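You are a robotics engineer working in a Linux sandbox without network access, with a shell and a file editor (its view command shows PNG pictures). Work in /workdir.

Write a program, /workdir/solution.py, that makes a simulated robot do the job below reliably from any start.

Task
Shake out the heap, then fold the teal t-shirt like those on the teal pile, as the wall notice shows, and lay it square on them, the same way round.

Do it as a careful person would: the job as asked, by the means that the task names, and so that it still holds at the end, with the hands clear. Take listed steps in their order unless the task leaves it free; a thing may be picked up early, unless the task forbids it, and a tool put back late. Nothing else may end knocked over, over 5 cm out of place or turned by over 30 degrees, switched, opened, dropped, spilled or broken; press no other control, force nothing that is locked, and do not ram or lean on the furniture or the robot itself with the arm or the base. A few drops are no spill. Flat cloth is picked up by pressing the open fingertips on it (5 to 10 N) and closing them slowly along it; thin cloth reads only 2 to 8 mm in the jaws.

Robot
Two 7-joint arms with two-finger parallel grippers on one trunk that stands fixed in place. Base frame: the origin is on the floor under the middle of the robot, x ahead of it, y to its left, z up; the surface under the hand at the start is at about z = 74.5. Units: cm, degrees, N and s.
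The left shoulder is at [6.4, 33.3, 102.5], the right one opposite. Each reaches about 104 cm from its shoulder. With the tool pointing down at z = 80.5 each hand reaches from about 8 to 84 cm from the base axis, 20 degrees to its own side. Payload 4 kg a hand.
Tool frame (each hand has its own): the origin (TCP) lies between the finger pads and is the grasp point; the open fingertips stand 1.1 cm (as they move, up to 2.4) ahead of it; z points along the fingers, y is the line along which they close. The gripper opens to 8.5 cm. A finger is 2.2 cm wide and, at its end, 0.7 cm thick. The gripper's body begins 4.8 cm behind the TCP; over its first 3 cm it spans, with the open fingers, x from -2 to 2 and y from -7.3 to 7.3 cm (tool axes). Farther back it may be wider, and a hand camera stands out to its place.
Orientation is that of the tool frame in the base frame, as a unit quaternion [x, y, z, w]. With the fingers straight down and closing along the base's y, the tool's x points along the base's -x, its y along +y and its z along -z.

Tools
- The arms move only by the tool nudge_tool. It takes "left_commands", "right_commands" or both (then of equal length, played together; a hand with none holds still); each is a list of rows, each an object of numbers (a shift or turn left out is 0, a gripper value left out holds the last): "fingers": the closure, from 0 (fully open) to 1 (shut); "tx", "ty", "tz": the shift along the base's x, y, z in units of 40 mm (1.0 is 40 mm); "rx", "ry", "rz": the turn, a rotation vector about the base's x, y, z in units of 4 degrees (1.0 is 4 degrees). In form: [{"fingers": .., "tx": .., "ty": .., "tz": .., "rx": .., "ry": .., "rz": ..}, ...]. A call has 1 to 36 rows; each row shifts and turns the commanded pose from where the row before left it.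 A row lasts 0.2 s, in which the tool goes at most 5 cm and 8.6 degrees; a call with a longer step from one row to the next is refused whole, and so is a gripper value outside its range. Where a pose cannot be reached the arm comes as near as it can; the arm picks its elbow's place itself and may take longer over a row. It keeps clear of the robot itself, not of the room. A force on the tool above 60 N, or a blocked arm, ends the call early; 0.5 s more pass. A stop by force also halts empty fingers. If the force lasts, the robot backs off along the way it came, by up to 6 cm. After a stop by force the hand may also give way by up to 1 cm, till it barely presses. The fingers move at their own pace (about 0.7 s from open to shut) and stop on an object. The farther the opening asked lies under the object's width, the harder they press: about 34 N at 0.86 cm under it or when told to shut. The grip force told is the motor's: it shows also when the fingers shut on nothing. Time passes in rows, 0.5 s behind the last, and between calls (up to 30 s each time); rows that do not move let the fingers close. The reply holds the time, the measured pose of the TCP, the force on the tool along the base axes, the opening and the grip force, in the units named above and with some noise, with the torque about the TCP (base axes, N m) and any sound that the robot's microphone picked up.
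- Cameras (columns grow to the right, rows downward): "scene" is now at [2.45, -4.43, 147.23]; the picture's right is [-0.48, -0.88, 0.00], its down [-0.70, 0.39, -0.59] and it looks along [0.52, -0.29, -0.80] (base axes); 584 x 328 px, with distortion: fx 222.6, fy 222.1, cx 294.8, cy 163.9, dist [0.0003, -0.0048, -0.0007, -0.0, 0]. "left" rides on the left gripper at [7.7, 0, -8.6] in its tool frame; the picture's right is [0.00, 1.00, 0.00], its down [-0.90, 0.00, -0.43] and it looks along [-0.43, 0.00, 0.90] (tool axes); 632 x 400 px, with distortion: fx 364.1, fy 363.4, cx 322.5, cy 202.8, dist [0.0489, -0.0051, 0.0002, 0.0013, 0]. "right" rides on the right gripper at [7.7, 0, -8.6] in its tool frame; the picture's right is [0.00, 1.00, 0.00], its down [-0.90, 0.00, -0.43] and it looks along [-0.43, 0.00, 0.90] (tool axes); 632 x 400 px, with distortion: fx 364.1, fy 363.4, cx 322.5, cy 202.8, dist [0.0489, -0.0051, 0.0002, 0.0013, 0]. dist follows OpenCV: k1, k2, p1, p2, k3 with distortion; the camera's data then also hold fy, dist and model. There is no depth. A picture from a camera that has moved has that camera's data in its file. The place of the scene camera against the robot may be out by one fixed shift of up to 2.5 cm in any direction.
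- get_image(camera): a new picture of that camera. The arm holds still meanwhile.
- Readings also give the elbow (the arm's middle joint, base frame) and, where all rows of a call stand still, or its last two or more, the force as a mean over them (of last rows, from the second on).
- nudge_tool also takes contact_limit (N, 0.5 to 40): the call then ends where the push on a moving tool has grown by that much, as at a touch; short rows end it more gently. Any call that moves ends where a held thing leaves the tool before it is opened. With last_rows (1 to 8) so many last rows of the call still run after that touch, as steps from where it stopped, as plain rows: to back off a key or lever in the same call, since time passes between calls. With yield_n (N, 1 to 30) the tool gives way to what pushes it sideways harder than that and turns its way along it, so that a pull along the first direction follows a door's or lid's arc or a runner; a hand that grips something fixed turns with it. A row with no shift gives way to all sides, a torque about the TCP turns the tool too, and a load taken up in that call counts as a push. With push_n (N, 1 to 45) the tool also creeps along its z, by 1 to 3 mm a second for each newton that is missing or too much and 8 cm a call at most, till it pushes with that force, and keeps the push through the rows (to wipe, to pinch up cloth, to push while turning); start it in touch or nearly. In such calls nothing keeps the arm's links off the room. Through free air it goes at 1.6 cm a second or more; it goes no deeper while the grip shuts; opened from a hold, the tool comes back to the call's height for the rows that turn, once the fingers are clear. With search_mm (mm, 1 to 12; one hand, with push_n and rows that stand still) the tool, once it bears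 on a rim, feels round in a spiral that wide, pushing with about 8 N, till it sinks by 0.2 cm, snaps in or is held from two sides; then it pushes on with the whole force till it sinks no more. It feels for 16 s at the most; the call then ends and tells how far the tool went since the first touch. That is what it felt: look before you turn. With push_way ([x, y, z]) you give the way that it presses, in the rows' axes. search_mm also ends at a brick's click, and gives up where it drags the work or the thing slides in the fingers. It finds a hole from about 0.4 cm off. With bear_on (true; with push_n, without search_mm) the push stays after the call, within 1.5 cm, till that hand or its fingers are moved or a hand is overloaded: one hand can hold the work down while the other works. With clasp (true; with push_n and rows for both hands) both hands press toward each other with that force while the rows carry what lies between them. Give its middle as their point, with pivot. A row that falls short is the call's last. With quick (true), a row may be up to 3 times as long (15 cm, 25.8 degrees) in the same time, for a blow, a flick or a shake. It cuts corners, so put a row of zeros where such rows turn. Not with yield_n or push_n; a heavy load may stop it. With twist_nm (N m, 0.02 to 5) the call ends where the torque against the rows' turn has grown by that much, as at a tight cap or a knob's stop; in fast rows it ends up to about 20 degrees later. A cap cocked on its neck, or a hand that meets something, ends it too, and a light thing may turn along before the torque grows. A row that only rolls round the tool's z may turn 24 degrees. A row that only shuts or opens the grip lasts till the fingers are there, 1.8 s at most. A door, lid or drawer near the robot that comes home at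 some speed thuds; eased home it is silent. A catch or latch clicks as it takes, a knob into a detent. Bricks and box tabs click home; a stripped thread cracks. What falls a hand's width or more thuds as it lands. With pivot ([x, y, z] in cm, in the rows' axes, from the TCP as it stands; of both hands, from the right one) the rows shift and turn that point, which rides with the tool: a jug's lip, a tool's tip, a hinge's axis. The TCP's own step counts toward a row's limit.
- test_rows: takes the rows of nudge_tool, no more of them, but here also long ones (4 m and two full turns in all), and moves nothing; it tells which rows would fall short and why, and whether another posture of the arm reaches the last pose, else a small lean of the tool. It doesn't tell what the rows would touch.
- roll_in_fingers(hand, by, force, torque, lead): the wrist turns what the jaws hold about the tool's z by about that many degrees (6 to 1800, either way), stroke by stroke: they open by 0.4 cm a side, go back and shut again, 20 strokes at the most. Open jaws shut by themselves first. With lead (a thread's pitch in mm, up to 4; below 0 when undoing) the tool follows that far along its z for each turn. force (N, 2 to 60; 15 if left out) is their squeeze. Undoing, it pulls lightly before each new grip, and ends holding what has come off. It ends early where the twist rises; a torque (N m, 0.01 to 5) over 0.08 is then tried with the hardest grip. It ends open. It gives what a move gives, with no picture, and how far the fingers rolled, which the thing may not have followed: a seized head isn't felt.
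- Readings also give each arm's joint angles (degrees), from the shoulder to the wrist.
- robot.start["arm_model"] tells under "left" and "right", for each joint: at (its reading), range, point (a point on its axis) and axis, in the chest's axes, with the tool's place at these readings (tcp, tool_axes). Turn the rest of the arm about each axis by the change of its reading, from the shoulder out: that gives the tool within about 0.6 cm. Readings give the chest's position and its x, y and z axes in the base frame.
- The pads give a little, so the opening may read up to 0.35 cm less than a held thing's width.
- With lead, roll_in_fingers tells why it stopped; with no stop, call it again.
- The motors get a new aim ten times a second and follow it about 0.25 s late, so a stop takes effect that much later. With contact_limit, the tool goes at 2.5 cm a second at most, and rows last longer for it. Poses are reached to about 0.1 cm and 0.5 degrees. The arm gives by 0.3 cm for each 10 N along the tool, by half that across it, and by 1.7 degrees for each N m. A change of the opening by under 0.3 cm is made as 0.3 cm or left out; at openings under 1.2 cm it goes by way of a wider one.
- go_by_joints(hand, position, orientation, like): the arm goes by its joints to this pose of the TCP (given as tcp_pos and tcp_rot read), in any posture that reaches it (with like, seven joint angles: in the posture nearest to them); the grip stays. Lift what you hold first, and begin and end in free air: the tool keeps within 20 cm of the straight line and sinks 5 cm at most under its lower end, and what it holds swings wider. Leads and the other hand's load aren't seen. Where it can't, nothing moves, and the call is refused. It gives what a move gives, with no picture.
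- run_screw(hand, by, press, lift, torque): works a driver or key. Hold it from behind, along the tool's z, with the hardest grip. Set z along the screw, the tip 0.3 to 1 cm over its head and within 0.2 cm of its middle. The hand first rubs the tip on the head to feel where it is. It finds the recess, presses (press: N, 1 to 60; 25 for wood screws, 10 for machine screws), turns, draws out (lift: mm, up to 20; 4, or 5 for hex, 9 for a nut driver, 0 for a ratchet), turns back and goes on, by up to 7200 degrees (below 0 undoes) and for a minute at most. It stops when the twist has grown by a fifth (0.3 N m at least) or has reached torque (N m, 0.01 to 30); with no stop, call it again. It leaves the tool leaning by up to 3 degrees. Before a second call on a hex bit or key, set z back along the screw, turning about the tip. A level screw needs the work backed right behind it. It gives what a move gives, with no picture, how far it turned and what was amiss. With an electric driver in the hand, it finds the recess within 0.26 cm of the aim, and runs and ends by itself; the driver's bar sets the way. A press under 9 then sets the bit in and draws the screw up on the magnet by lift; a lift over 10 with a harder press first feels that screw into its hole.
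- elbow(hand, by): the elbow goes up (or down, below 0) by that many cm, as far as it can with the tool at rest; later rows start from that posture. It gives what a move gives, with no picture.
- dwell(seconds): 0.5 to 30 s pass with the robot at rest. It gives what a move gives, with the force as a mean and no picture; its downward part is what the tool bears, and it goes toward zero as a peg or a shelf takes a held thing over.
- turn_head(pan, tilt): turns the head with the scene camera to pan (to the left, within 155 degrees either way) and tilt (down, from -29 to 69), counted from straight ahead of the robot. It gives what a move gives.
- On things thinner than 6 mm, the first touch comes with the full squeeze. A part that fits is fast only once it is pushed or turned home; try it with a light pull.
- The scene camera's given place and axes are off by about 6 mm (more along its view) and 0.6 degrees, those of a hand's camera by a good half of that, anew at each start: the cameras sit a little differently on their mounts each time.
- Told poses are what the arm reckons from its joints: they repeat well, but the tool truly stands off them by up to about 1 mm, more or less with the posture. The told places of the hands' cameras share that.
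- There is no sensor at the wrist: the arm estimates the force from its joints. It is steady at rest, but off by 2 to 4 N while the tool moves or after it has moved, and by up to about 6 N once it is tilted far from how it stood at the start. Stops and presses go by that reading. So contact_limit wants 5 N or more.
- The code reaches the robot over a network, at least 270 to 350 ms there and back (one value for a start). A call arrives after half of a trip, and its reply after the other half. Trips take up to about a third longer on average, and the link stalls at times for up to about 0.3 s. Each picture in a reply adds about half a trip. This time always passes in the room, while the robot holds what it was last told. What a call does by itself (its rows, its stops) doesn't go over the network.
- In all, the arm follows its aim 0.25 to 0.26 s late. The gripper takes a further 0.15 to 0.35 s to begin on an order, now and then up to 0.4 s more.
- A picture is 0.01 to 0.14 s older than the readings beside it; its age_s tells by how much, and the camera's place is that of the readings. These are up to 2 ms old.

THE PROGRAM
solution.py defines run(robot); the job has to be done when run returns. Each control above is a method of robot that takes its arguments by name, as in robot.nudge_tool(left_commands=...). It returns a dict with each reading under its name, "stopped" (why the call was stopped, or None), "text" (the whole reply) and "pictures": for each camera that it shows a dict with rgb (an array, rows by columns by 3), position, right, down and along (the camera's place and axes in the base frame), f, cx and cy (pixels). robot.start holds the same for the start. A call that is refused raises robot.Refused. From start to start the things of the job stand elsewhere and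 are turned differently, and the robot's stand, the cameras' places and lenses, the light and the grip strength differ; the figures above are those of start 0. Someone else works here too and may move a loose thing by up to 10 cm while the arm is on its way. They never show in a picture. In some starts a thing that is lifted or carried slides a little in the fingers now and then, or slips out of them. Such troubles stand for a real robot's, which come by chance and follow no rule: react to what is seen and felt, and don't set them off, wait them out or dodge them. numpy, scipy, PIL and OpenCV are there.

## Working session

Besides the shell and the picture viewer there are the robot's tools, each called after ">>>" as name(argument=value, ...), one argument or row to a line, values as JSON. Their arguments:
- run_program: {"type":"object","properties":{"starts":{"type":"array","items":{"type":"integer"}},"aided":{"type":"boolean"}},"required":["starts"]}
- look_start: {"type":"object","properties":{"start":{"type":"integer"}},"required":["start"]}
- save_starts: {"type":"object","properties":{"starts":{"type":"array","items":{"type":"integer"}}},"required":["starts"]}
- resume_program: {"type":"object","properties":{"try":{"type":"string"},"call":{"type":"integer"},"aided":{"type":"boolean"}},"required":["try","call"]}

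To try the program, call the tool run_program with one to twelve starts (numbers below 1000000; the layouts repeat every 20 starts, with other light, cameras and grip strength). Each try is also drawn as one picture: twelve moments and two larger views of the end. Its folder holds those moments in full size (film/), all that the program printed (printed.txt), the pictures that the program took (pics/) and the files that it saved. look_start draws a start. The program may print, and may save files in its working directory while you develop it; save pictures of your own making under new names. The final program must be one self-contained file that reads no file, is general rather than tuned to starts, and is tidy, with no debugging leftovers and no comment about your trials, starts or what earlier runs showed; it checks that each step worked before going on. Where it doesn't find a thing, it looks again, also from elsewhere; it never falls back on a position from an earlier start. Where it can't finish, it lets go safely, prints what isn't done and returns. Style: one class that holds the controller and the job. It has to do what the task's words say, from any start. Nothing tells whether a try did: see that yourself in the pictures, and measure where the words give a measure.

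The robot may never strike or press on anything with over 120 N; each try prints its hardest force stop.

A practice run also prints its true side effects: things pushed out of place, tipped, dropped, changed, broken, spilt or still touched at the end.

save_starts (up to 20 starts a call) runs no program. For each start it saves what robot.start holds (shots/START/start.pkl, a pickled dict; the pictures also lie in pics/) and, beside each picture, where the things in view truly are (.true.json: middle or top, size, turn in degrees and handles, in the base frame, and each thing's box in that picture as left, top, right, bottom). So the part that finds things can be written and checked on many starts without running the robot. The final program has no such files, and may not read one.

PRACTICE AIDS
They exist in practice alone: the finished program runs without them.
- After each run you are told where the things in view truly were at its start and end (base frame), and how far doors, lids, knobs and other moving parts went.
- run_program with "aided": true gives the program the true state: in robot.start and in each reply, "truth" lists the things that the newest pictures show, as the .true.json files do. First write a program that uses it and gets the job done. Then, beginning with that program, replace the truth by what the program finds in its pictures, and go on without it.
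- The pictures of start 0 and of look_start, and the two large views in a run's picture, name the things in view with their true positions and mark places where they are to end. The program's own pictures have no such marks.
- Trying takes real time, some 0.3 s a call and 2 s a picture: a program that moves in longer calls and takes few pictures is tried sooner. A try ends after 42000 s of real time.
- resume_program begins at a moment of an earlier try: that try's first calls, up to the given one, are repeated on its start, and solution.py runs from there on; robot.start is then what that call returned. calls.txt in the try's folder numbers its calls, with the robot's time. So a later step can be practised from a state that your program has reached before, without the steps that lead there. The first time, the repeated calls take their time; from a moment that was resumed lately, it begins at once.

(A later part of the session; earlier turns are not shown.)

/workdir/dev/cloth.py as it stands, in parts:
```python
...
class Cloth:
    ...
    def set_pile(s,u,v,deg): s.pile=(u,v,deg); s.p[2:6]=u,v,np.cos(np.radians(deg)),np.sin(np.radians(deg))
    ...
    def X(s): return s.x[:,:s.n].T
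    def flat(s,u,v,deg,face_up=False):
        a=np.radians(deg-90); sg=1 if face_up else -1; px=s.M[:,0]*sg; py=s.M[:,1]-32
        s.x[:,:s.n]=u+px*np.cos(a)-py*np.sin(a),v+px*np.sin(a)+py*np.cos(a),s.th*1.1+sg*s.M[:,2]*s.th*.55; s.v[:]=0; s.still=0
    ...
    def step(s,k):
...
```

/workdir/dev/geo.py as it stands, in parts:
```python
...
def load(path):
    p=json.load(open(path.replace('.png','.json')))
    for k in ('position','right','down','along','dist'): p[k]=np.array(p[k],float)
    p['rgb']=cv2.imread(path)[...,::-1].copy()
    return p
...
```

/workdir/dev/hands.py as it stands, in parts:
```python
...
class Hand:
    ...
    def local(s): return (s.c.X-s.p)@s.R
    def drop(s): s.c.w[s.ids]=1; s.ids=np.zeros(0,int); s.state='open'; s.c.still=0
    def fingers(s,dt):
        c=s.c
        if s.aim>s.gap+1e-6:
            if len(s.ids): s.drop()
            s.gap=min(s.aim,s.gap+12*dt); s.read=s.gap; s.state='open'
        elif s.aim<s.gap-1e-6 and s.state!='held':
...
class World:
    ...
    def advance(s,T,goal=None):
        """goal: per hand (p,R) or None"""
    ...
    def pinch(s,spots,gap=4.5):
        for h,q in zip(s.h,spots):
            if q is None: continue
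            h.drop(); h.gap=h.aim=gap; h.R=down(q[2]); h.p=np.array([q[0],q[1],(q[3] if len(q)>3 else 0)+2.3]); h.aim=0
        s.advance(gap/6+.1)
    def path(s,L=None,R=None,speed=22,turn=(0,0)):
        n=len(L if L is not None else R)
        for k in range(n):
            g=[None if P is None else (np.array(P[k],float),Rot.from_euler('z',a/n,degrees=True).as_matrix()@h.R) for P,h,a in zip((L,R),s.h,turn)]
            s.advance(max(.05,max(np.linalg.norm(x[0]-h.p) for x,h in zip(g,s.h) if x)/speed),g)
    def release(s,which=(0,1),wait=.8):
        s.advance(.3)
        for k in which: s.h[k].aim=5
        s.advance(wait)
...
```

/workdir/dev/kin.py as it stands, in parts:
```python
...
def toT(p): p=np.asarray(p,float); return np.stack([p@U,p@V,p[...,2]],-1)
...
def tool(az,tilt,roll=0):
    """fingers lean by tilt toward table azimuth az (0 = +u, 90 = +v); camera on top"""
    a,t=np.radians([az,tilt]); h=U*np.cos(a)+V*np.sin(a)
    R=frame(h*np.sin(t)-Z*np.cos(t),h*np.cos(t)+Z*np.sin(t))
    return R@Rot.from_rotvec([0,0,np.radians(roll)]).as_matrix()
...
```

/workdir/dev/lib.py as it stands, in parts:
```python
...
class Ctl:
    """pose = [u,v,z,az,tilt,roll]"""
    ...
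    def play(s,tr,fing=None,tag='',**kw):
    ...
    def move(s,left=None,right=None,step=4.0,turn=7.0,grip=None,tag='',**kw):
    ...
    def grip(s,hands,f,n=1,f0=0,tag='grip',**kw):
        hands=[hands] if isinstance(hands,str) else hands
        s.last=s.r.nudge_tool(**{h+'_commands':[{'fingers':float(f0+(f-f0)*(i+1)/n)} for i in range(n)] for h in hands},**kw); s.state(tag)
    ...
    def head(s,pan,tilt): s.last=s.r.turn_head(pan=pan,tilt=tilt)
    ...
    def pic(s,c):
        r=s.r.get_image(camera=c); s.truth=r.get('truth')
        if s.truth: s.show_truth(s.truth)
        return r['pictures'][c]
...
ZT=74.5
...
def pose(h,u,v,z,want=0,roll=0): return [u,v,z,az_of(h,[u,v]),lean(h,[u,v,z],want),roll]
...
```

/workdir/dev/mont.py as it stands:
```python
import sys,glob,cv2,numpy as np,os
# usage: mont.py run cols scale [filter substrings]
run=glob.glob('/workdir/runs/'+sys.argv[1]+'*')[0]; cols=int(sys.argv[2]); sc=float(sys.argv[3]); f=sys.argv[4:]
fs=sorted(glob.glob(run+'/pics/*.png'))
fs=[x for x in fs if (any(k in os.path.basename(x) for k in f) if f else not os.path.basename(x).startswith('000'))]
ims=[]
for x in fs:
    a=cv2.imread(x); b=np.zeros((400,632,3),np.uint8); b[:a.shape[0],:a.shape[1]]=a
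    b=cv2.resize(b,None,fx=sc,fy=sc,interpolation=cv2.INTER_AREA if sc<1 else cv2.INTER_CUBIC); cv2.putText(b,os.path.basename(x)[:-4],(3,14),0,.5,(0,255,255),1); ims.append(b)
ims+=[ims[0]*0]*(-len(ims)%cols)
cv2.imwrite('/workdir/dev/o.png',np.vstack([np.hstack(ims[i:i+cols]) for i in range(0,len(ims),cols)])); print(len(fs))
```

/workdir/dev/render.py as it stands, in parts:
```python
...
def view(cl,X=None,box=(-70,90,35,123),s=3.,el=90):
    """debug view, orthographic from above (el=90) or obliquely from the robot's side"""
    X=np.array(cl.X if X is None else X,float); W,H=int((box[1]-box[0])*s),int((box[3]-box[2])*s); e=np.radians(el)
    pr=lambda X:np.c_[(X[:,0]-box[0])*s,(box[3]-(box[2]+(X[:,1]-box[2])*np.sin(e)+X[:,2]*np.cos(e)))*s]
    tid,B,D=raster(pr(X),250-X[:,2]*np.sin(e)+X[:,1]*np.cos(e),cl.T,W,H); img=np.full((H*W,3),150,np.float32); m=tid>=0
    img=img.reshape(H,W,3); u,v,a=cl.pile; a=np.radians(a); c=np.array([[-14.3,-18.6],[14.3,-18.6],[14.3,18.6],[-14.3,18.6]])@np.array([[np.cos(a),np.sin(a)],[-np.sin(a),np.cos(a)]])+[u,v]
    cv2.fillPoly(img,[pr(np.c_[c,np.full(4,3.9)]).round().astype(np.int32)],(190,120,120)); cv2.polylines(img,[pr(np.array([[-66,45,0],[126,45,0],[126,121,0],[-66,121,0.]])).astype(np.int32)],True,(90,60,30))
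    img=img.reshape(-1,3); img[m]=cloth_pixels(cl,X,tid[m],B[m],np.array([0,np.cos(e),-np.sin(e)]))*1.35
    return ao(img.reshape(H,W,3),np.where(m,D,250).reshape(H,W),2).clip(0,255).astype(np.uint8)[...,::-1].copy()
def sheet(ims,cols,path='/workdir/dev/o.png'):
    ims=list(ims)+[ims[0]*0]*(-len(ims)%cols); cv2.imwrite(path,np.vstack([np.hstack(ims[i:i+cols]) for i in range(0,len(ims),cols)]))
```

View /workdir/dev/o.png

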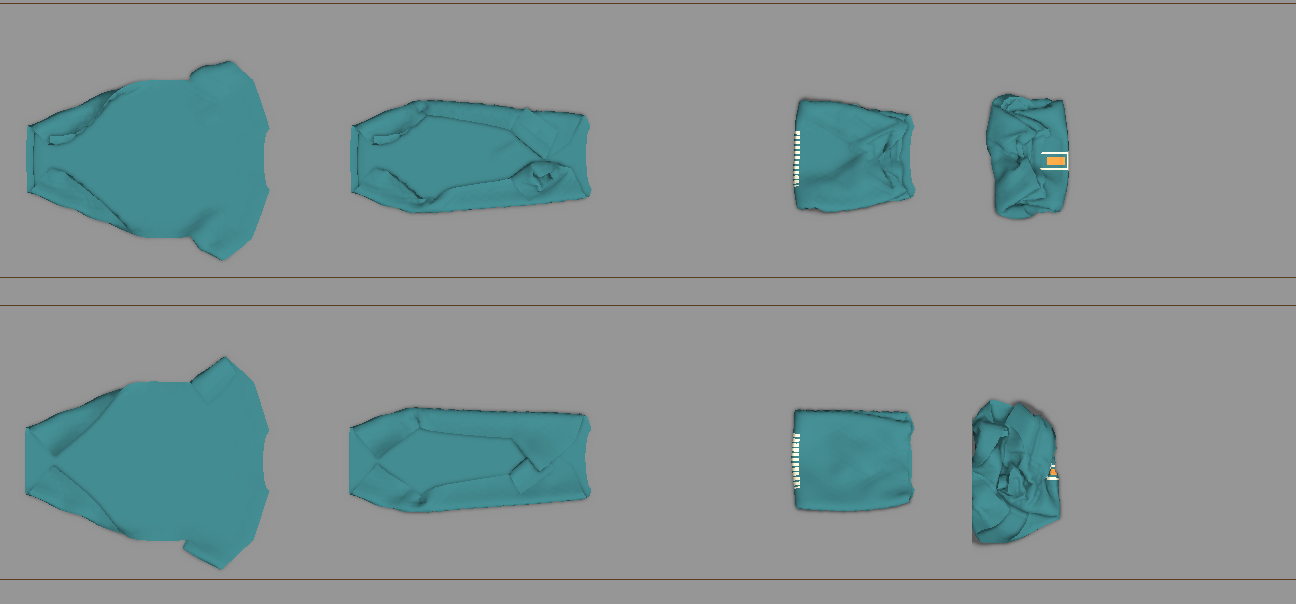

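```bash
cd /workdir/dev; cat > tl.py <<'E'
from hands import *; from render import *; import time,sys,pickle
H=dict(hem=(22.5,0),pit=(22.5,46),cuff=(29.5,41),tip=(35.5,51),sh=(22,64),neck=(8.5,68))
kw=dict(zip(('Lb','mu_c','mu_t'),{'a':(1.0,.8,.6),'b':(1.5,.6,.5),'c':(1.25,1.,.5)}[sys.argv[1]]),H=H); ims=[]
w=World(**kw); c=w.c; c.set_pile(110,78,0)
def snap(el=90,sz=(42,34),s=3.4):
    m=(c.X.min(0)+c.X.max(0))/2; ims.append(view(c,box=(m[0]-sz[0],m[0]+sz[0],m[1]-sz[1],m[1]+sz[1]),s=s,el=el))
def arc(a,b,h,n=8,z1=3,z0=2.3): 
    s=np.linspace(0,1,n+1)[1:]; return [(*(np.array(a)+(np.array(b)-a)*(1-np.cos(np.pi*x))/2),z0+(z1-z0)*x+h*np.sin(np.pi*x)) for x in s]
def restore(X):
    for h in w.h: h.drop(); h.aim=h.gap=5
    c.x[:,:c.n]=X.T; c.v[:]=0; c.stamp+=5; c.still=0; w.advance(.1)
E
cat > t9.py <<'E'
from tl import *
VC=80; G=3
def sleeve(sg,du=0): b=np.array([7.,VC+sg*33.8]); return (*b,90),arc(b,[7+du,VC-sg*1.8],7)
def corner(sg,du=0): b=np.array([-42.3,VC+sg*21.8]); return (*b,90),arc(b,[-42.3+du,VC+sg*9.3],2.5)
def one(m): w.pinch([None,m[0]],G); w.path(R=m[1]); w.release()
for var in range(3):
    c.flat(-12,VC,0); c.stamp+=5; w.advance(.3)
    if var==0: one(sleeve(1,-2)); snap(); one(corner(1))
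    if var==1: one(corner(1,2)); snap(); one(sleeve(1))
    if var==2: a,b=corner(1),sleeve(1); w.pinch([a[0],b[0]],G); w.path(L=a[1],R=b[1]); w.release(); snap()
    a,b=corner(-1),sleeve(-1); w.pinch([a[0],b[0]],G); w.path(L=a[1],R=b[1]); w.release(); snap()
m=c.X[c.X[:,0]<-40,1]; a=np.array([-43,m.min()+2]); b=np.array([-43,m.max()-2]); d=np.array([60,0])
w.pinch([(*a,0),(*b,0)],G); w.path(L=arc(a,a+d,18,12,3.5),R=arc(b,b+d,18,12,3.5)); w.release(); snap(); X0=c.X.copy(); print(np.ptp(X0,axis=0)); pickle.dump(X0,open(sys.argv[1]+'.pkl','wb'))
u0,u1=X0[:,0].min(),X0[:,0].max(); s=np.linspace(0,1,13)[1:]
for mode in ('collar','fold','foldq'):
    restore(X0)
    if mode=='collar': m=X0[X0[:,0]>u1-9,1]; a=np.array([u1-6,m.min()+1.5]); b=np.array([u1-6,m.max()-1.5]); Ln=u1-u0-6; sg=-1
    else: m=X0[X0[:,0]<u0+5,1]; a=np.array([u0+1.5,m.min()+2]); b=np.array([u0+1.5,m.max()-2]); Ln=u1-u0-2; sg=1
    w.pinch([(*a,90 if sg<0 else 0),(*b,90 if sg<0 else 0)],4.5)
    Pp=lambda a:[(a[0]+sg*(Ln*(1-np.cos(np.pi*x))*.95+6*x*x),a[1],2.3+1.5*x+(Ln-1)*np.sin(np.pi*x)) for x in s]
    w.path(L=Pp(a),R=Pp(b),speed=45 if 'q' in mode else 22); w.release(); snap(); print(mode,np.ptp(c.X,axis=0),c.ncross)
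sheet(ims,5,sys.argv[1]+'.png')
E
cat > two.sh <<'E'
#!/bin/bash
cd /workdir/dev; (python3 $1 ${2:-a} & python3 $1 ${3:-b}; wait); python3 -c "
import cv2,numpy as np;cv2.imwrite('o.png',np.vstack([cv2.imread('${2:-a}.png'),cv2.imread('${3:-b}.png')]))"
E
chmod +x two.sh; time ./two.sh t9.py
```

```text
[33.32976  28.333122  6.018746]
collar [24.585052 30.410187  8.586907] 0
fold [27.14074  29.80893  10.464604] 0
foldq [27.482304 34.645103  9.469946] 0
[34.178913 30.373554  4.07132 ]
collar [30.984943  33.992424   7.7383137] 54
fold [33.342716 35.181713  7.062028] 64
foldq [30.250854 38.400528  8.042229] 28
real	1m4.947s
user	2m0.779s
sys	0m0.210s
```

View /workdir/dev/o.png

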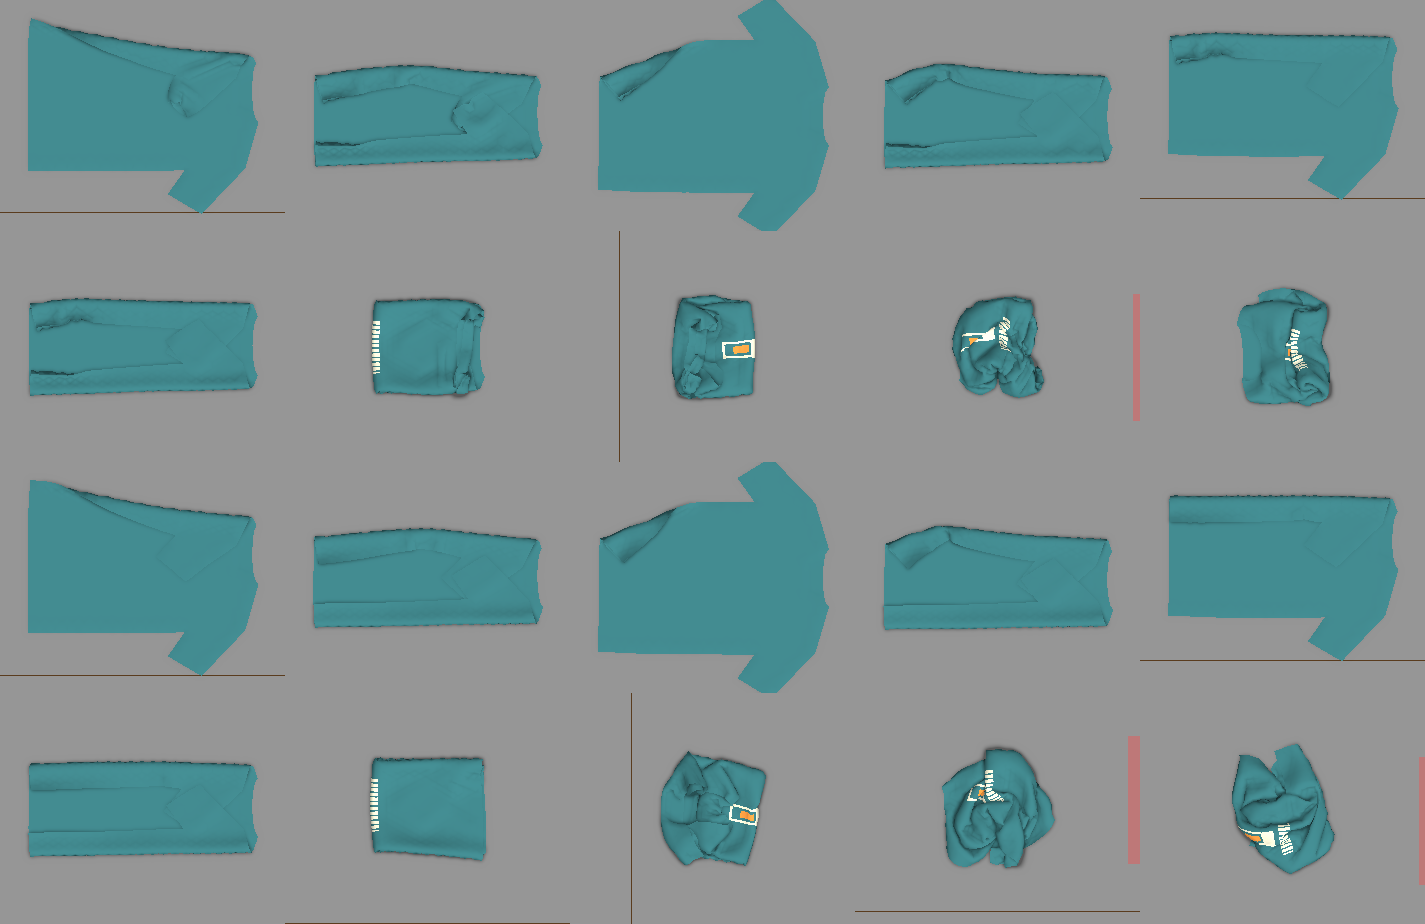

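```bash
cd /workdir/dev; cat > t10.py <<'E'
from tl import *
X0=pickle.load(open(sys.argv[1]+'.pkl','rb')); u0,u1=X0[:,0].min(),X0[:,0].max(); s=np.linspace(0,1,13)[1:]
def side(): 
    m=(c.X.min(0)+c.X.max(0))/2; im=view(c,box=(m[0]-30,m[0]+30,55,115),s=3.4,el=20); ims.append(im)
for mode,rot in (('collar',0),('collar',120),('fold',120)):
    restore(X0)
    if mode=='collar': m=X0[X0[:,0]>u1-9,1]; a=np.array([u1-4,m.min()+1.5]); b=np.array([u1-4,m.max()-1.5]); Ln=u1-u0-4; sg=-1
    else: m=X0[X0[:,0]<u0+5,1]; a=np.array([u0+2,m.min()+1.5]); b=np.array([u0+2,m.max()-1.5]); Ln=u1-u0-2; sg=1
    w.pinch([(*a,90),(*b,90)],4.5); R0=w.h[0].R; print([len(h.ids) for h in w.h])
    for k,x in enumerate(s):
        R=Rot.from_euler('y',sg*rot*x,degrees=True).as_matrix()@R0
        w.advance(.35,[(np.array([p[0]+sg*(Ln*(1-np.cos(np.pi*x))*.95+8*x*x),p[1]+d*min(1,4*x),2.3+1.5*x+(Ln+1)*np.sin(np.pi*x)]),R) for p,d in ((a,-.5),(b,.5))])
        if k in (3,5,7,9,11): side()
    w.release(); snap(sz=(30,30)); print(mode,np.ptp(c.X,axis=0),c.ncross)
sheet(ims,6,sys.argv[1]+'.png')
E
sed -i 's/return ao(img.reshape(H,W,3),np.where(m,D,250).reshape(H,W),2)/return ao(img.reshape(H,W,3),np.where(m,D,250 if el==90 else D[m].max()).reshape(H,W),2)/' render.py; time ./two.sh t10.py
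```

```text
[33, 43]
collar [26.570675 35.51898   9.752848] 0
[32, 41]
collar [32.26963   35.92815    5.9499073] 0
[39, 38]
fold [34.06507   36.13251    4.6113873] 0
[25, 40]
collar [29.881416 27.554909  9.845299] 73
[26, 40]
collar [31.20875   30.5103     6.9667087] 0
[38, 39]
fold [31.249008 35.00974   6.904318] 2
real	0m46.192s
user	1m20.056s
sys	0m0.393s
```

View /workdir/dev/o.png

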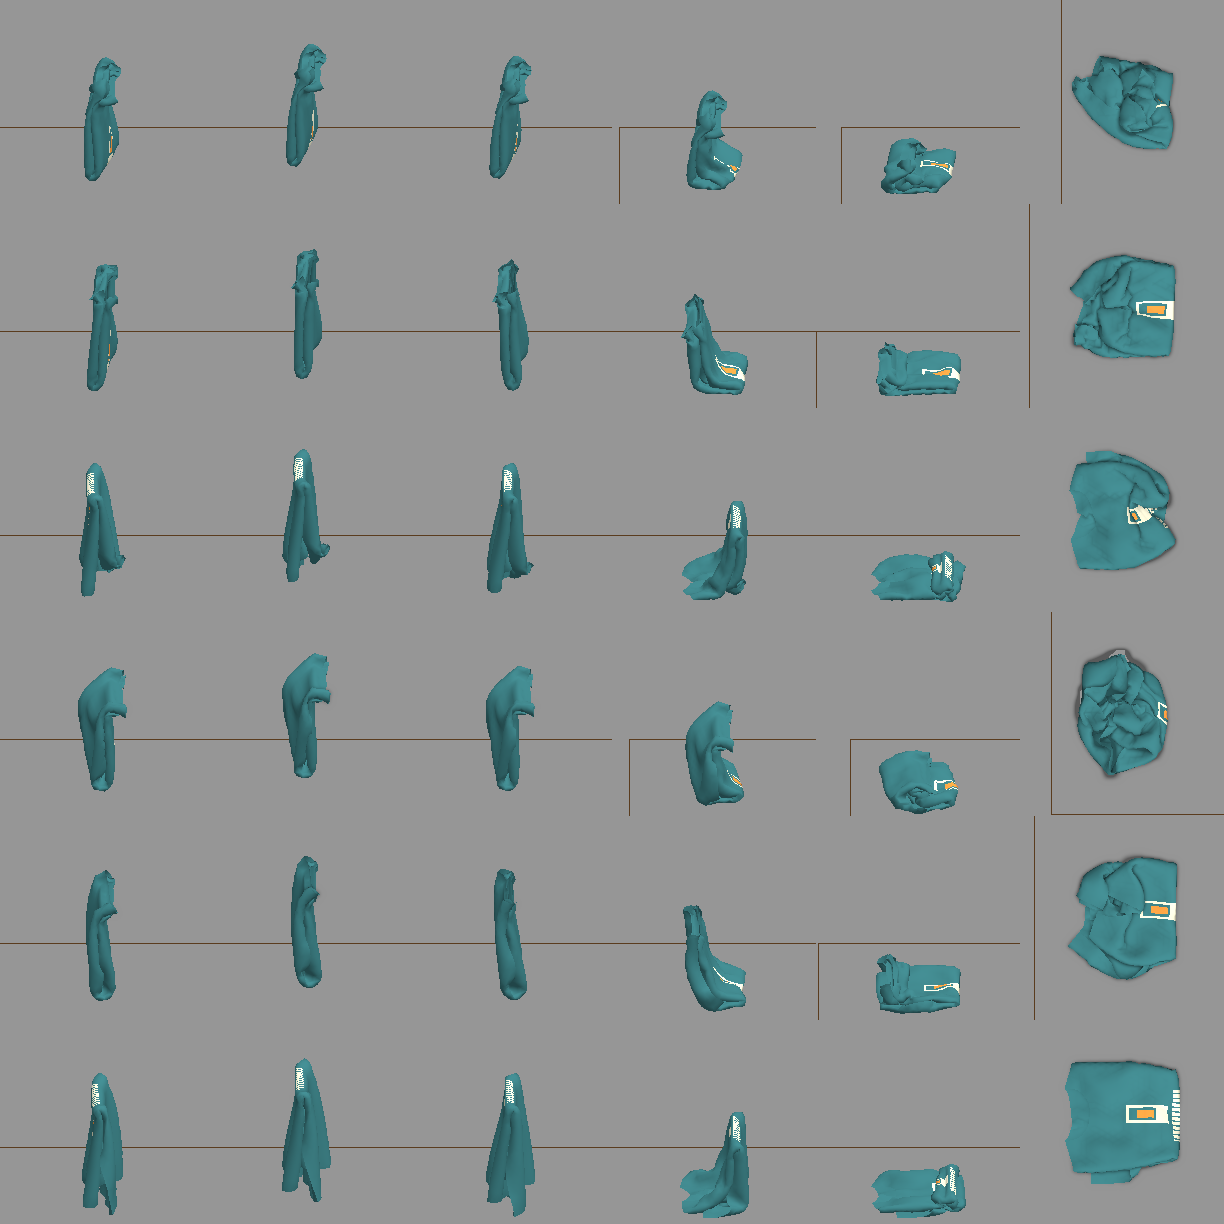

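```bash
cd /workdir/dev; python3 - <<'E'
s=open('hands.py').read()
s=s.replace("def drop(s): s.c.w[s.ids]=1; s.ids=np.zeros(0,int); s.state='open'; s.c.still=0","""def drop(s):
        c=s.c; c.w[s.ids]=1; had=len(s.ids); s.ids=np.zeros(0,int); s.state='open'; c.still=0
        if had:
            v=c.v.copy(); near=np.r_[np.linalg.norm(c.X-s.p,axis=1)<9,np.zeros(c.N-c.n,bool)]
            for i in range(14): c.v[:]=0; c.step(1 if i<8 else 2)
            c.v[:]=v*~near""")
open('hands.py','w').write(s)
E
time ./two.sh t10.py
```

```text
[33, 43]
collar [24.73486   36.170956   7.2745123] 0
[33, 42]
collar [32.090626  35.880028   6.2240233] 5
[40, 38]
fold [32.30961   36.530464   5.1634154] 10
[25, 40]
collar [24.174057 31.987991  9.260171] 0
[25, 40]
collar [31.853989  32.191536   6.0927043] 0
[38, 39]
fold [32.44758   33.53959    5.3155837] 0
real	0m43.568s
user	1m23.695s
sys	0m0.456s
```

View /workdir/dev/o.png

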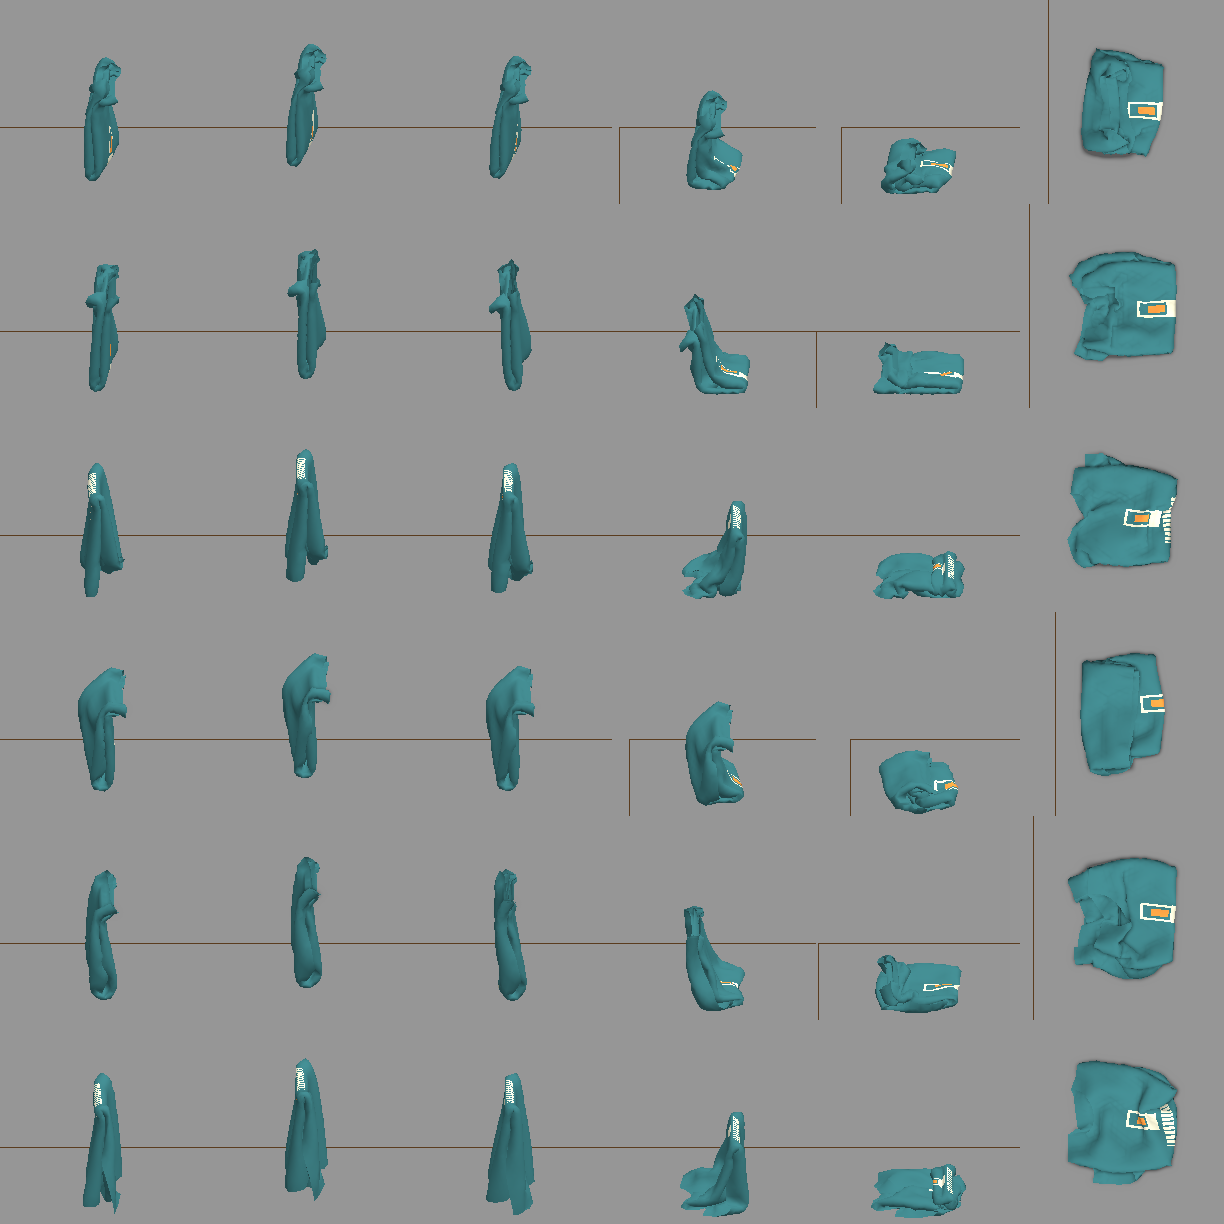

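```bash
cd /workdir/dev; python3 - <<'E'
s=open('t10.py').read()
s=s.replace("p[0]+sg*(Ln*(1-np.cos(np.pi*x))*.95+8*x*x)","p[0]+sg*np.interp(x,[0,.42,.5,.83,1],[0,Ln*.6,Ln*.6+7,Ln*1.6+4,Ln*1.6+16])").replace("2.3+1.5*x+(Ln+1)*np.sin(np.pi*x)","np.interp(x,[0,.42,.5,.83,1],[2.3,Ln+3,Ln,7,3.5])")
s=s.replace("(('collar',0),('collar',120),('fold',120))","(('collar',60),('collar',120),('fold',60),('fold',120))").replace("(3,5,7,9,11)","(5,7,9,11)").replace("sheet(ims,6","sheet(ims,10").replace("restore(X0)","restore(X0+[(10 if mode=='collar' else 0),0,0])").replace("    w.pinch([(*a,90)","    if sg<0: a[0]+=10; b[0]+=10\n    w.pinch([(*a,90)").replace("m[0]-30,m[0]+30,55,115","m[0]-22,m[0]+22,55,115").replace("snap(sz=(30,30))","snap(sz=(22,30))")
open('t10.py','w').write(s)
E
time ./two.sh t10.py
```

```text
[33, 40]
collar [30.6985    35.874485   6.5442686] 14
[33, 40]
collar [35.207226 37.057053  4.224008] 0
[40, 38]
fold [35.46261   39.93197    3.9230766] 10
[40, 38]
fold [34.959038  36.0535     4.6646037] 0
[26, 38]
collar [36.128258 32.105118  7.014977] 0
[26, 40]
collar [33.554493 31.294266  4.783385] 0
[38, 39]
fold [34.349957 36.45313   4.463117] 0
[38, 39]
fold [34.271595  41.94589    4.7446976] 0
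real	0m50.053s
user	1m32.073s
sys	0m0.400s
```

View /workdir/dev/o.png

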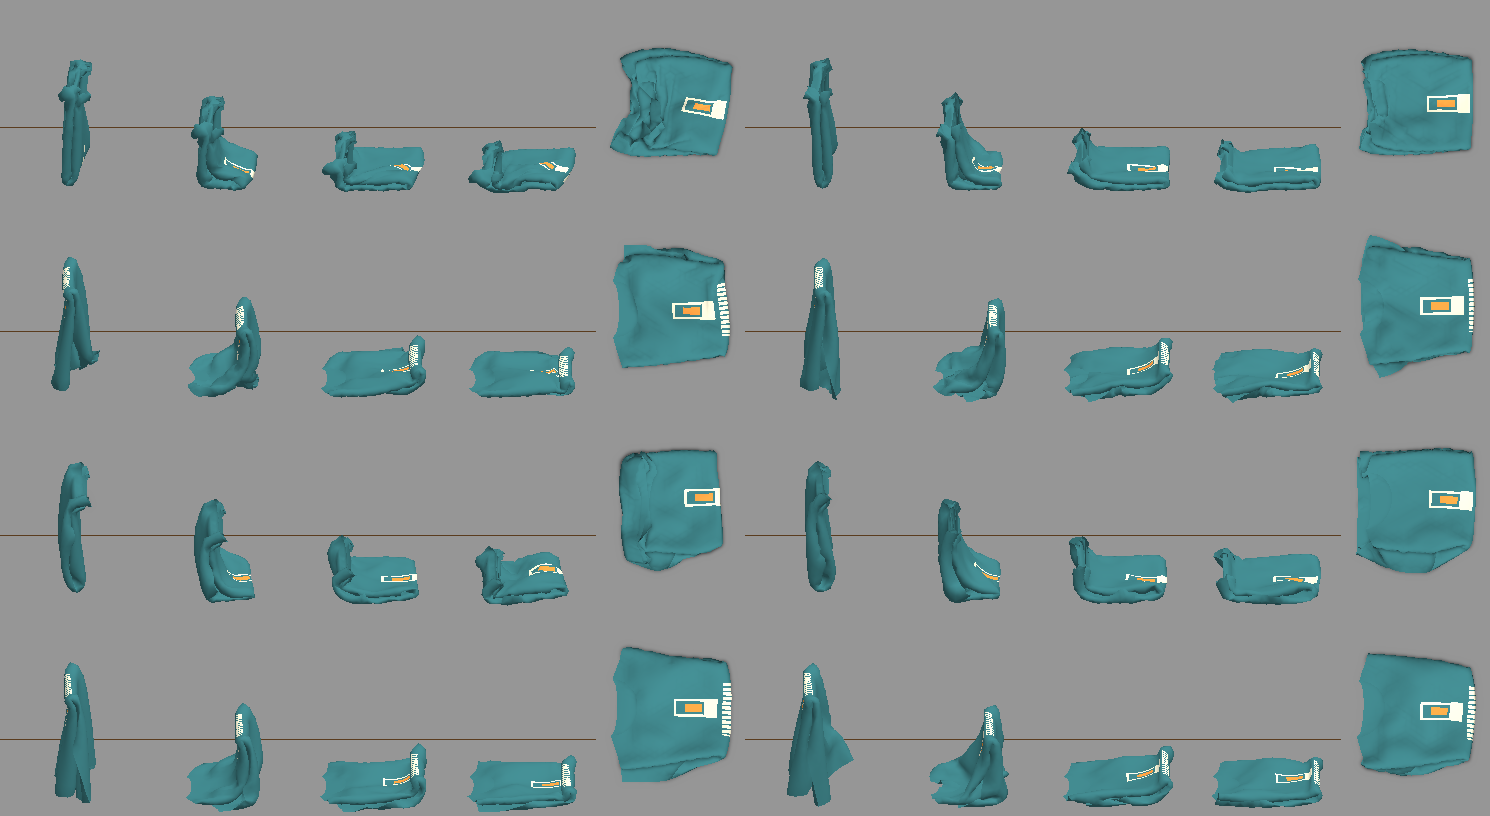

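```bash
cd /workdir/dev; cat > t10.py <<'E'
from tl import *
X0=pickle.load(open(sys.argv[1]+'.pkl','rb')); s=np.linspace(0,1,15)[1:]
def side(): 
    m=(c.X.min(0)+c.X.max(0))/2; im=view(c,box=(m[0]-22,m[0]+22,55,103),s=3.4,el=20); ims.append(im)
for mode,rot,hh in (('collar',120,9),('fold',120,9),('fold',120,15),('fold',60,10),('fold',0,10),('book',120,9)):
    X=X0+[(18 if mode=='collar' else -10),0,0]
    if mode=='book': m=X.mean(0); X=Rot.from_euler('z',90,degrees=True).apply(X-m)+m
    restore(X); u0,u1=X[:,0].min(),X[:,0].max()
    if mode=='collar': m=X[X[:,0]>u1-9,1]; a=np.array([u1-4,m.min()+1.5]); b=np.array([u1-4,m.max()-1.5]); Ln=u1-u0-4; sg=-1
    else: m=X[X[:,0]<u0+5,1]; a=np.array([u0+2,m.min()+1.5]); b=np.array([u0+2,m.max()-(3 if mode=='book' else 1.5)]); Ln=u1-u0-2; sg=1
    w.pinch([(*a,90),(*b,90)],4.5); R0=w.h[0].R
    for k,x in enumerate(s):
        R=Rot.from_euler('y',sg*rot*min(1,x*2.5),degrees=True).as_matrix()@R0
        w.advance(.27,[(np.array([p[0]+sg*x*(2*Ln+6),p[1]+d*min(1,4*x),np.interp(x,[0,.15,.75,.93,1],[2.3,hh,hh,5,3])]),R) for p,d in ((a,-.3),(b,.3))])
        if k in (5,10): side()
    w.release(); snap(sz=(22,24)); print(sys.argv[1],mode,np.ptp(c.X,axis=0),c.ncross)
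sheet(ims,9,sys.argv[1]+'.png')
E
time ./two.sh t10.py
```

```text
b collar [34.753075 32.48902   3.908536] 10
b fold [33.77693   32.269768   4.3711524] 10
b fold [33.851345  32.074844   4.2359643] 10
b fold [35.557304 32.88004   4.219644] 10
b fold [35.61982  33.129745  4.477264] 10
b book [33.509148  34.349876   4.0137515] 10
a collar [35.373665 30.921227  4.788029] 0
a fold [32.429874 28.689705  5.144447] 0
a fold [32.011593 28.70739   5.216195] 0
a fold [29.48118  29.389984  5.526213] 18
a fold [29.91094  30.140907  6.800016] 35
a book [28.593882 33.318134  4.65008 ] 0
real	1m35.152s
user	2m32.838s
sys	0m0.579s
```

View /workdir/dev/o.png

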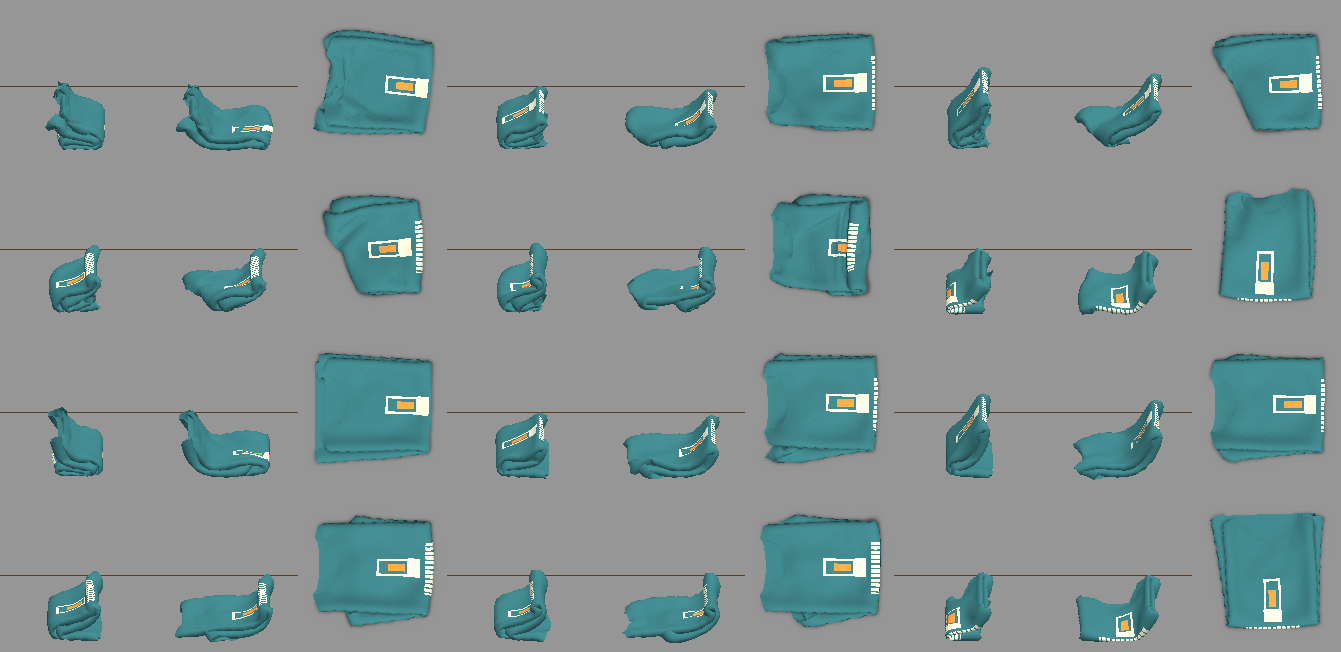

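```bash
cd /workdir
cat > solution.py <<'E'
import sys; sys.path.insert(0,'/workdir/dev')
from lib import *
def run(robot):
    c=Ctl(robot); Ctl.state=lambda s,tag='':None; out=open('log.txt','w')
    def log(*a): print(round(c.last['t'],2),*a,file=out,flush=True)
    c.head(-42,38); log('head')
    c.move(left=pose('left',-42,52,90,20),right=pose('right',22,78,90),step=4.8,turn=8); log('moved')
    def probe(h,u,v,tilt,roll,gap):
        P=pose(h,u,v,79); P[4]=tilt; P[5]=roll; R=tool(*P[3:]); tip=2.4-1.3*(gap/8.5)**2.6
        low=tip*-R[2,2]+1.1*abs(R[2,0])+(gap/2+.7)*abs(R[2,1]); c.move(**{h:P},grip=1-gap/8.5); c.grip(h,1-gap/8.5); o=[]
        for dz in (.3,-.1,-.45):
            P[2]=ZT+low+dz; c.play({h:[np.array(P)]*3}); o.append((dz,round(c.last[h+'_tcp_pos'][2]-ZT-low,2),toT(c.last[h+'_ft_force']).round(1).tolist(),c.last[h+'_finger_gap']))
        log(h,tilt,roll,gap,round(low,2),o); P[2]=79; c.move(**{h:P})
    for g in (8.5,6,4,2,0): probe('right',22,78,0,0,g)
    for t in (30,55):
        for g in (4,0): probe('right',22,92,t,0,g)
    probe('left',-42,52,25,0,4); probe('left',-42,62,45,0,4); probe('left',-42,62,45,0,0)
    h='right'; c.move(right=pose(h,22,78,85)); c.grip(h,.53); log('set 4')
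    c.grip(h,1); log('one close row',c.last[h+'_finger_gap']); c.grip(h,.53); log('one open row',c.last[h+'_finger_gap'])
    P=c.P[h]; c.play({h:[P+[0,0,.1*k,0,0,0] for k in (1,2,3,4)]},{h:[.7,.85,1,1]}); log('4 moving rows',c.last[h+'_finger_gap'])
    P=c.P[h]; c.play({h:[P+[0,0,k,0,0,0] for k in (.1,.2,.3,.4,3)]},{h:[.53]*5}); log('5 moving rows open',c.last[h+'_finger_gap'])
    P=c.P[h]; c.play({h:[P,P,P,P+[0,0,4,0,0,0]]},{h:[1]*4}); log('3 still 1 up',c.last[h+'_finger_gap'])
    for st in (4.8,8,12):
        c.move(right=pose(h,-35,80,135,40),step=st,turn=8*st/4.8,quick=st>5); log('out',st,toT(c.last[h+'_tcp_pos'])); c.move(right=pose(h,30,78,88),step=st,turn=8*st/4.8,quick=st>5); log('back',st,toT(c.last[h+'_tcp_pos']))
    for p in ((58,72,125),(-10,75,140)):
        P=pose(h,*p); P[3]=90; P[4]=25; c.move(right=P,grip=0); c.grip(h,0); c.pic(h); log('view',c.last['text'])
E
```

```text
(no output)
```

>>> run_program(
  starts=[0],
)

```text
start 0: the program ran to its end; ended at 160 s after 93 calls; force stops 0; side effects: none; picture: runs/006_start0/film.png
truly, at the start (base frame, cm): teal t-shirt middle [60.8, -42.1, 78.9], its own corners (two of the hem, then the upper outer ends) [[53.6, -36.0, 74.9], [62.9, -41.5, 74.7], [46.3, -45.3, 75.7], [60.2, -33.0, 74.6]], the middle of its top edge [66.3, -52.1, 75.0], 12% lying open
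truly, at the end (base frame, cm): teal t-shirt middle [60.8, -42.1, 78.9], its own corners (two of the hem, then the upper outer ends) [[53.6, -36.0, 74.9], [62.9, -41.5, 74.7], [46.3, -45.3, 75.7], [60.2, -33.0, 74.6]], the middle of its top edge [66.3, -52.1, 75.0], 12% lying open
```

```bash
cd /workdir; cat runs/006*/log.txt | cut -c1-260; python3 dev/mont.py 006 2 1
```

```text
1.5 head
6.3 moved
13.6 right 0 0 8.5 1.1 [(0.3, np.float64(0.2), [0.8, 0.0, 1.2], 8.52), (-0.1, np.float64(-0.01), [1.8, -0.5, 3.8], 8.52), (-0.45, np.float64(-0.04), [3.0, -0.7, 10.7], 8.56)]
21.9 right 0 0 6 1.87 [(0.3, np.float64(0.3), [0.8, 0.9, 0.9], 6.04), (-0.1, np.float64(-0.02), [0.4, 0.8, 3.8], 6.04), (-0.45, np.float64(-0.05), [1.3, -1.3, 10.7], 6.12)]
30.1 right 0 0 4 2.22 [(0.3, np.float64(0.34), [0.1, 1.1, 1.7], 4.04), (-0.1, np.float64(0.0), [0.3, 1.3, 4.2], 4.04), (-0.45, np.float64(-0.01), [-0.7, -0.8, 11.8], 4.08)]
38.3 right 0 0 2 2.37 [(0.3, np.float64(0.35), [-0.1, -0.8, 0.2], 2.04), (-0.1, np.float64(0.03), [-0.2, -0.8, 5.1], 2.04), (-0.45, np.float64(0.03), [-1.3, -4.9, 13.1], 2.04)]
46.6 right 0 0 0 2.4 [(0.3, np.float64(0.33), [-0.4, -1.1, 0.9], 0.0), (-0.1, np.float64(-0.03), [0.1, -0.0, 1.6], 0.0), (-0.45, np.float64(-0.03), [0.1, -2.4, 8.4], 0.0)]
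55.3 right 30 0 4 2.47 [(0.3, np.float64(0.23), [-2.7, 1.0, 1.3], 4.0), (-0.1, np.float64(-0.01), [-2.3, 1.1, 3.3], 4.0), (-0.45, np.float64(-0.02), [-2.8, -0.6, 9.1], 4.0)]
63.9 right 30 0 0 2.63 [(0.3, np.float64(0.31), [-2.6, 0.1, 1.3], 0.0), (-0.1, np.float64(-0.04), [-3.1, 0.8, 2.2], 0.0), (-0.45, np.float64(-0.04), [-3.2, -0.8, 8.5], 0.0)]
72.7 right 55 0 4 2.17 [(0.3, np.float64(0.28), [-3.7, 0.7, 0.8], 4.0), (-0.1, np.float64(-0.0), [-4.9, 0.1, 3.3], 4.0), (-0.45, np.float64(-0.02), [-4.4, -1.1, 9.0], 4.0)]
81.3 right 55 0 0 2.28 [(0.3, np.float64(0.27), [-3.8, 1.1, 1.0], 0.0), (-0.1, np.float64(-0.04), [-3.7, 1.6, 1.7], 0.0), (-0.45, np.float64(-0.07), [-3.7, -1.3, 6.8], 0.0)]
90.0 left 25 0 4 2.47 [(0.3, np.float64(0.28), [-0.5, 1.1, 1.4], 4.0), (-0.1, np.float64(0.03), [-0.9, 0.4, 4.2], 4.0), (-0.45, np.float64(0.02), [-0.2, -3.0, 10.8], 4.0)]
98.6 left 45 0 4 2.35 [(0.3, np.float64(0.33), [-0.6, 1.1, 2.1], 4.0), (-0.1, np.float64(0.0), [0.2, 1.1, 4.4], 4.0), (-0.45, np.float64(-0.01), [0.6, -0.5, 9.7], 4.0)]
108.4 left 45 0 0 2.47 [(0.3, np.float64(0.29), [-0.6, 1.1, 3.0], 0.0), (-0.1, np.float64(-0.04), [-0.6, 0.6, 5.2], 0.0), (-0.45, np.float64(-0.04), [-1.1, 0.0, 9.3], 0.0)]
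114.7 set 4
116.4 one close row 0.0
118.0 one open row 4.0
119.7 4 moving rows 0.0
121.6 5 moving rows open 4.0
123.3 3 still 1 up 0.0
127.4 out 4.8 [-35.   80.  134.9]
132.4 back 4.8 [29.9 78.  88.2]
136.0 out 8 [-35.  80. 135.]
139.2 back 8 [30.1 78.  88. ]
142.7 out 12 [-34.9  80.2 134.8]
146.1 back 12 [29.7 78.  88.3]
151.6 view t: 151.6
left_tcp_pos: [73.54, -14.15, 78.64]
left_tcp_rot: [0.882, -0.278, 0.362, 0.115]
left_ft_force: [0.2, -1.0, 1.9]
left_mean force: [0.34, -0.99, 1.82]
left_ft_torque: [0.44, 0.19, 0.03]
left_finger_gap: 0.0
left_gripper_force: 27.3
left_joint angles: [37.8, 62.6, 6.3, 69.8, -54.0, 5.1, 50.1]
left_elbow: [35.9, 10.5, 121.8]
right_tcp_pos: [9.7, -92.11, 124.77]
right_tcp_rot: [0.902, -0.374, 0.2, 0.084]
right_ft_force: [2.1, 2.0, 0.7]
right_mean force: [1.97, 1.96, 0.03]
right_ft_torque: [-0.37, 0.41, -0.04]
right_finger_gap: 8.52
right_gripper_force: 0.0
right_joint angles: [-98.0, 32.1, -4.7, 30.2, -16.5, 100.4, 43.8]
right_elbow: [2.38, -54.99, 138.1]
right joints allow a turn about the tool's z of: [220.0, -140.0]
chest position: [0.01, 0.0, 102.49]
chest axes: [[1.0, 0.0, 0.0], [0.0, 1.0, 0.0], [0.0, 0.0, 1.0]]
head pan, tilt: [-41.9, 37.9]
158.9 view t: 158.9
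left_tcp_pos: [73.54, -14.15, 78.63]
left_tcp_rot: [0.883, -0.279, 0.361, 0.115]
left_ft_force: [1.1, -1.2, 2.0]
left_mean force: [0.99, -1.35, 2.07]
left_ft_torque: [0.34, 0.3, 0.03]
left_finger_gap: 0.0
left_gripper_force: 27.2
left_joint angles: [37.8, 62.6, 6.3, 69.8, -54.0, 5.1, 50.1]
left_elbow: [35.9, 10.5, 121.8]
right_tcp_pos: [51.01, -54.26, 137.14]
right_tcp_rot: [0.902, -0.374, 0.201, 0.085]
right_ft_force: [1.1, 0.0, -0.4]
right_mean force: [1.16, 0.0, -0.41]
right_ft_torque: [-0.28, 0.16, 0.01]
right_finger_gap: 8.52
right_gripper_force: 0.0
right_joint angles: [-15.7, 25.7, 16.0, 12.3, 0.2, 118.7, -16.2]
right_elbow: [23.59, -38.51, 140.29]
right joints allow a turn about the tool's z of: [160.0, -190.0]
chest position: [0.01, 0.0, 102.49]
chest axes: [[1.0, 0.0, 0.0], [0.0, 1.0, 0.0], [0.0, 0.0, 1.0]]
head pan, tilt: [-41.9, 37.9]
2
```

```bash
cd /workdir
python3 - <<'E'
import pickle
s=pickle.load(open('/workdir/shots/0/start.pkl','rb')); print(s['arm_model']['right']['range'],s['arm_model']['left']['range']); print([k for k in s]); print({k:v for k,v in s['pictures']['scene'].items() if k!='rgb'})
E
```

```text
[[-175.0, 175.0], [-126.0, 126.0], [-175.0, 175.0], [2.0, 145.0], [-175.0, 175.0], [-117.0, 117.0], [-175.0, 175.0]] [[-175.0, 175.0], [-126.0, 126.0], [-175.0, 175.0], [2.0, 145.0], [-175.0, 175.0], [-117.0, 117.0], [-175.0, 175.0]]
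['stopped', 'text', 't', 'left_tcp_pos', 'left_tcp_rot', 'left_ft_force', 'left_ft_torque', 'left_finger_gap', 'left_gripper_force', 'left_joint angles', 'left_elbow', 'right_tcp_pos', 'right_tcp_rot', 'right_ft_force', 'right_ft_torque', 'right_finger_gap', 'right_gripper_force', 'right_joint angles', 'right_elbow', 'chest position', 'chest axes', 'head pan, tilt', 'pictures', 'arm_model']
{'position': array([  2.45,  -4.43, 147.23]), 'right': array([-0.4823, -0.876 ,  0.    ]), 'down': array([-0.705 ,  0.3882, -0.5935]), 'along': array([ 0.5199, -0.2863, -0.8048]), 'f': 222.6, 'cx': 294.8, 'cy': 163.9, 'fy': 222.1, 'dist': array([ 0.0003, -0.0048, -0.0007, -0.    ,  0.    ]), 'model': 'radial', 'age_s': 0.023}
```

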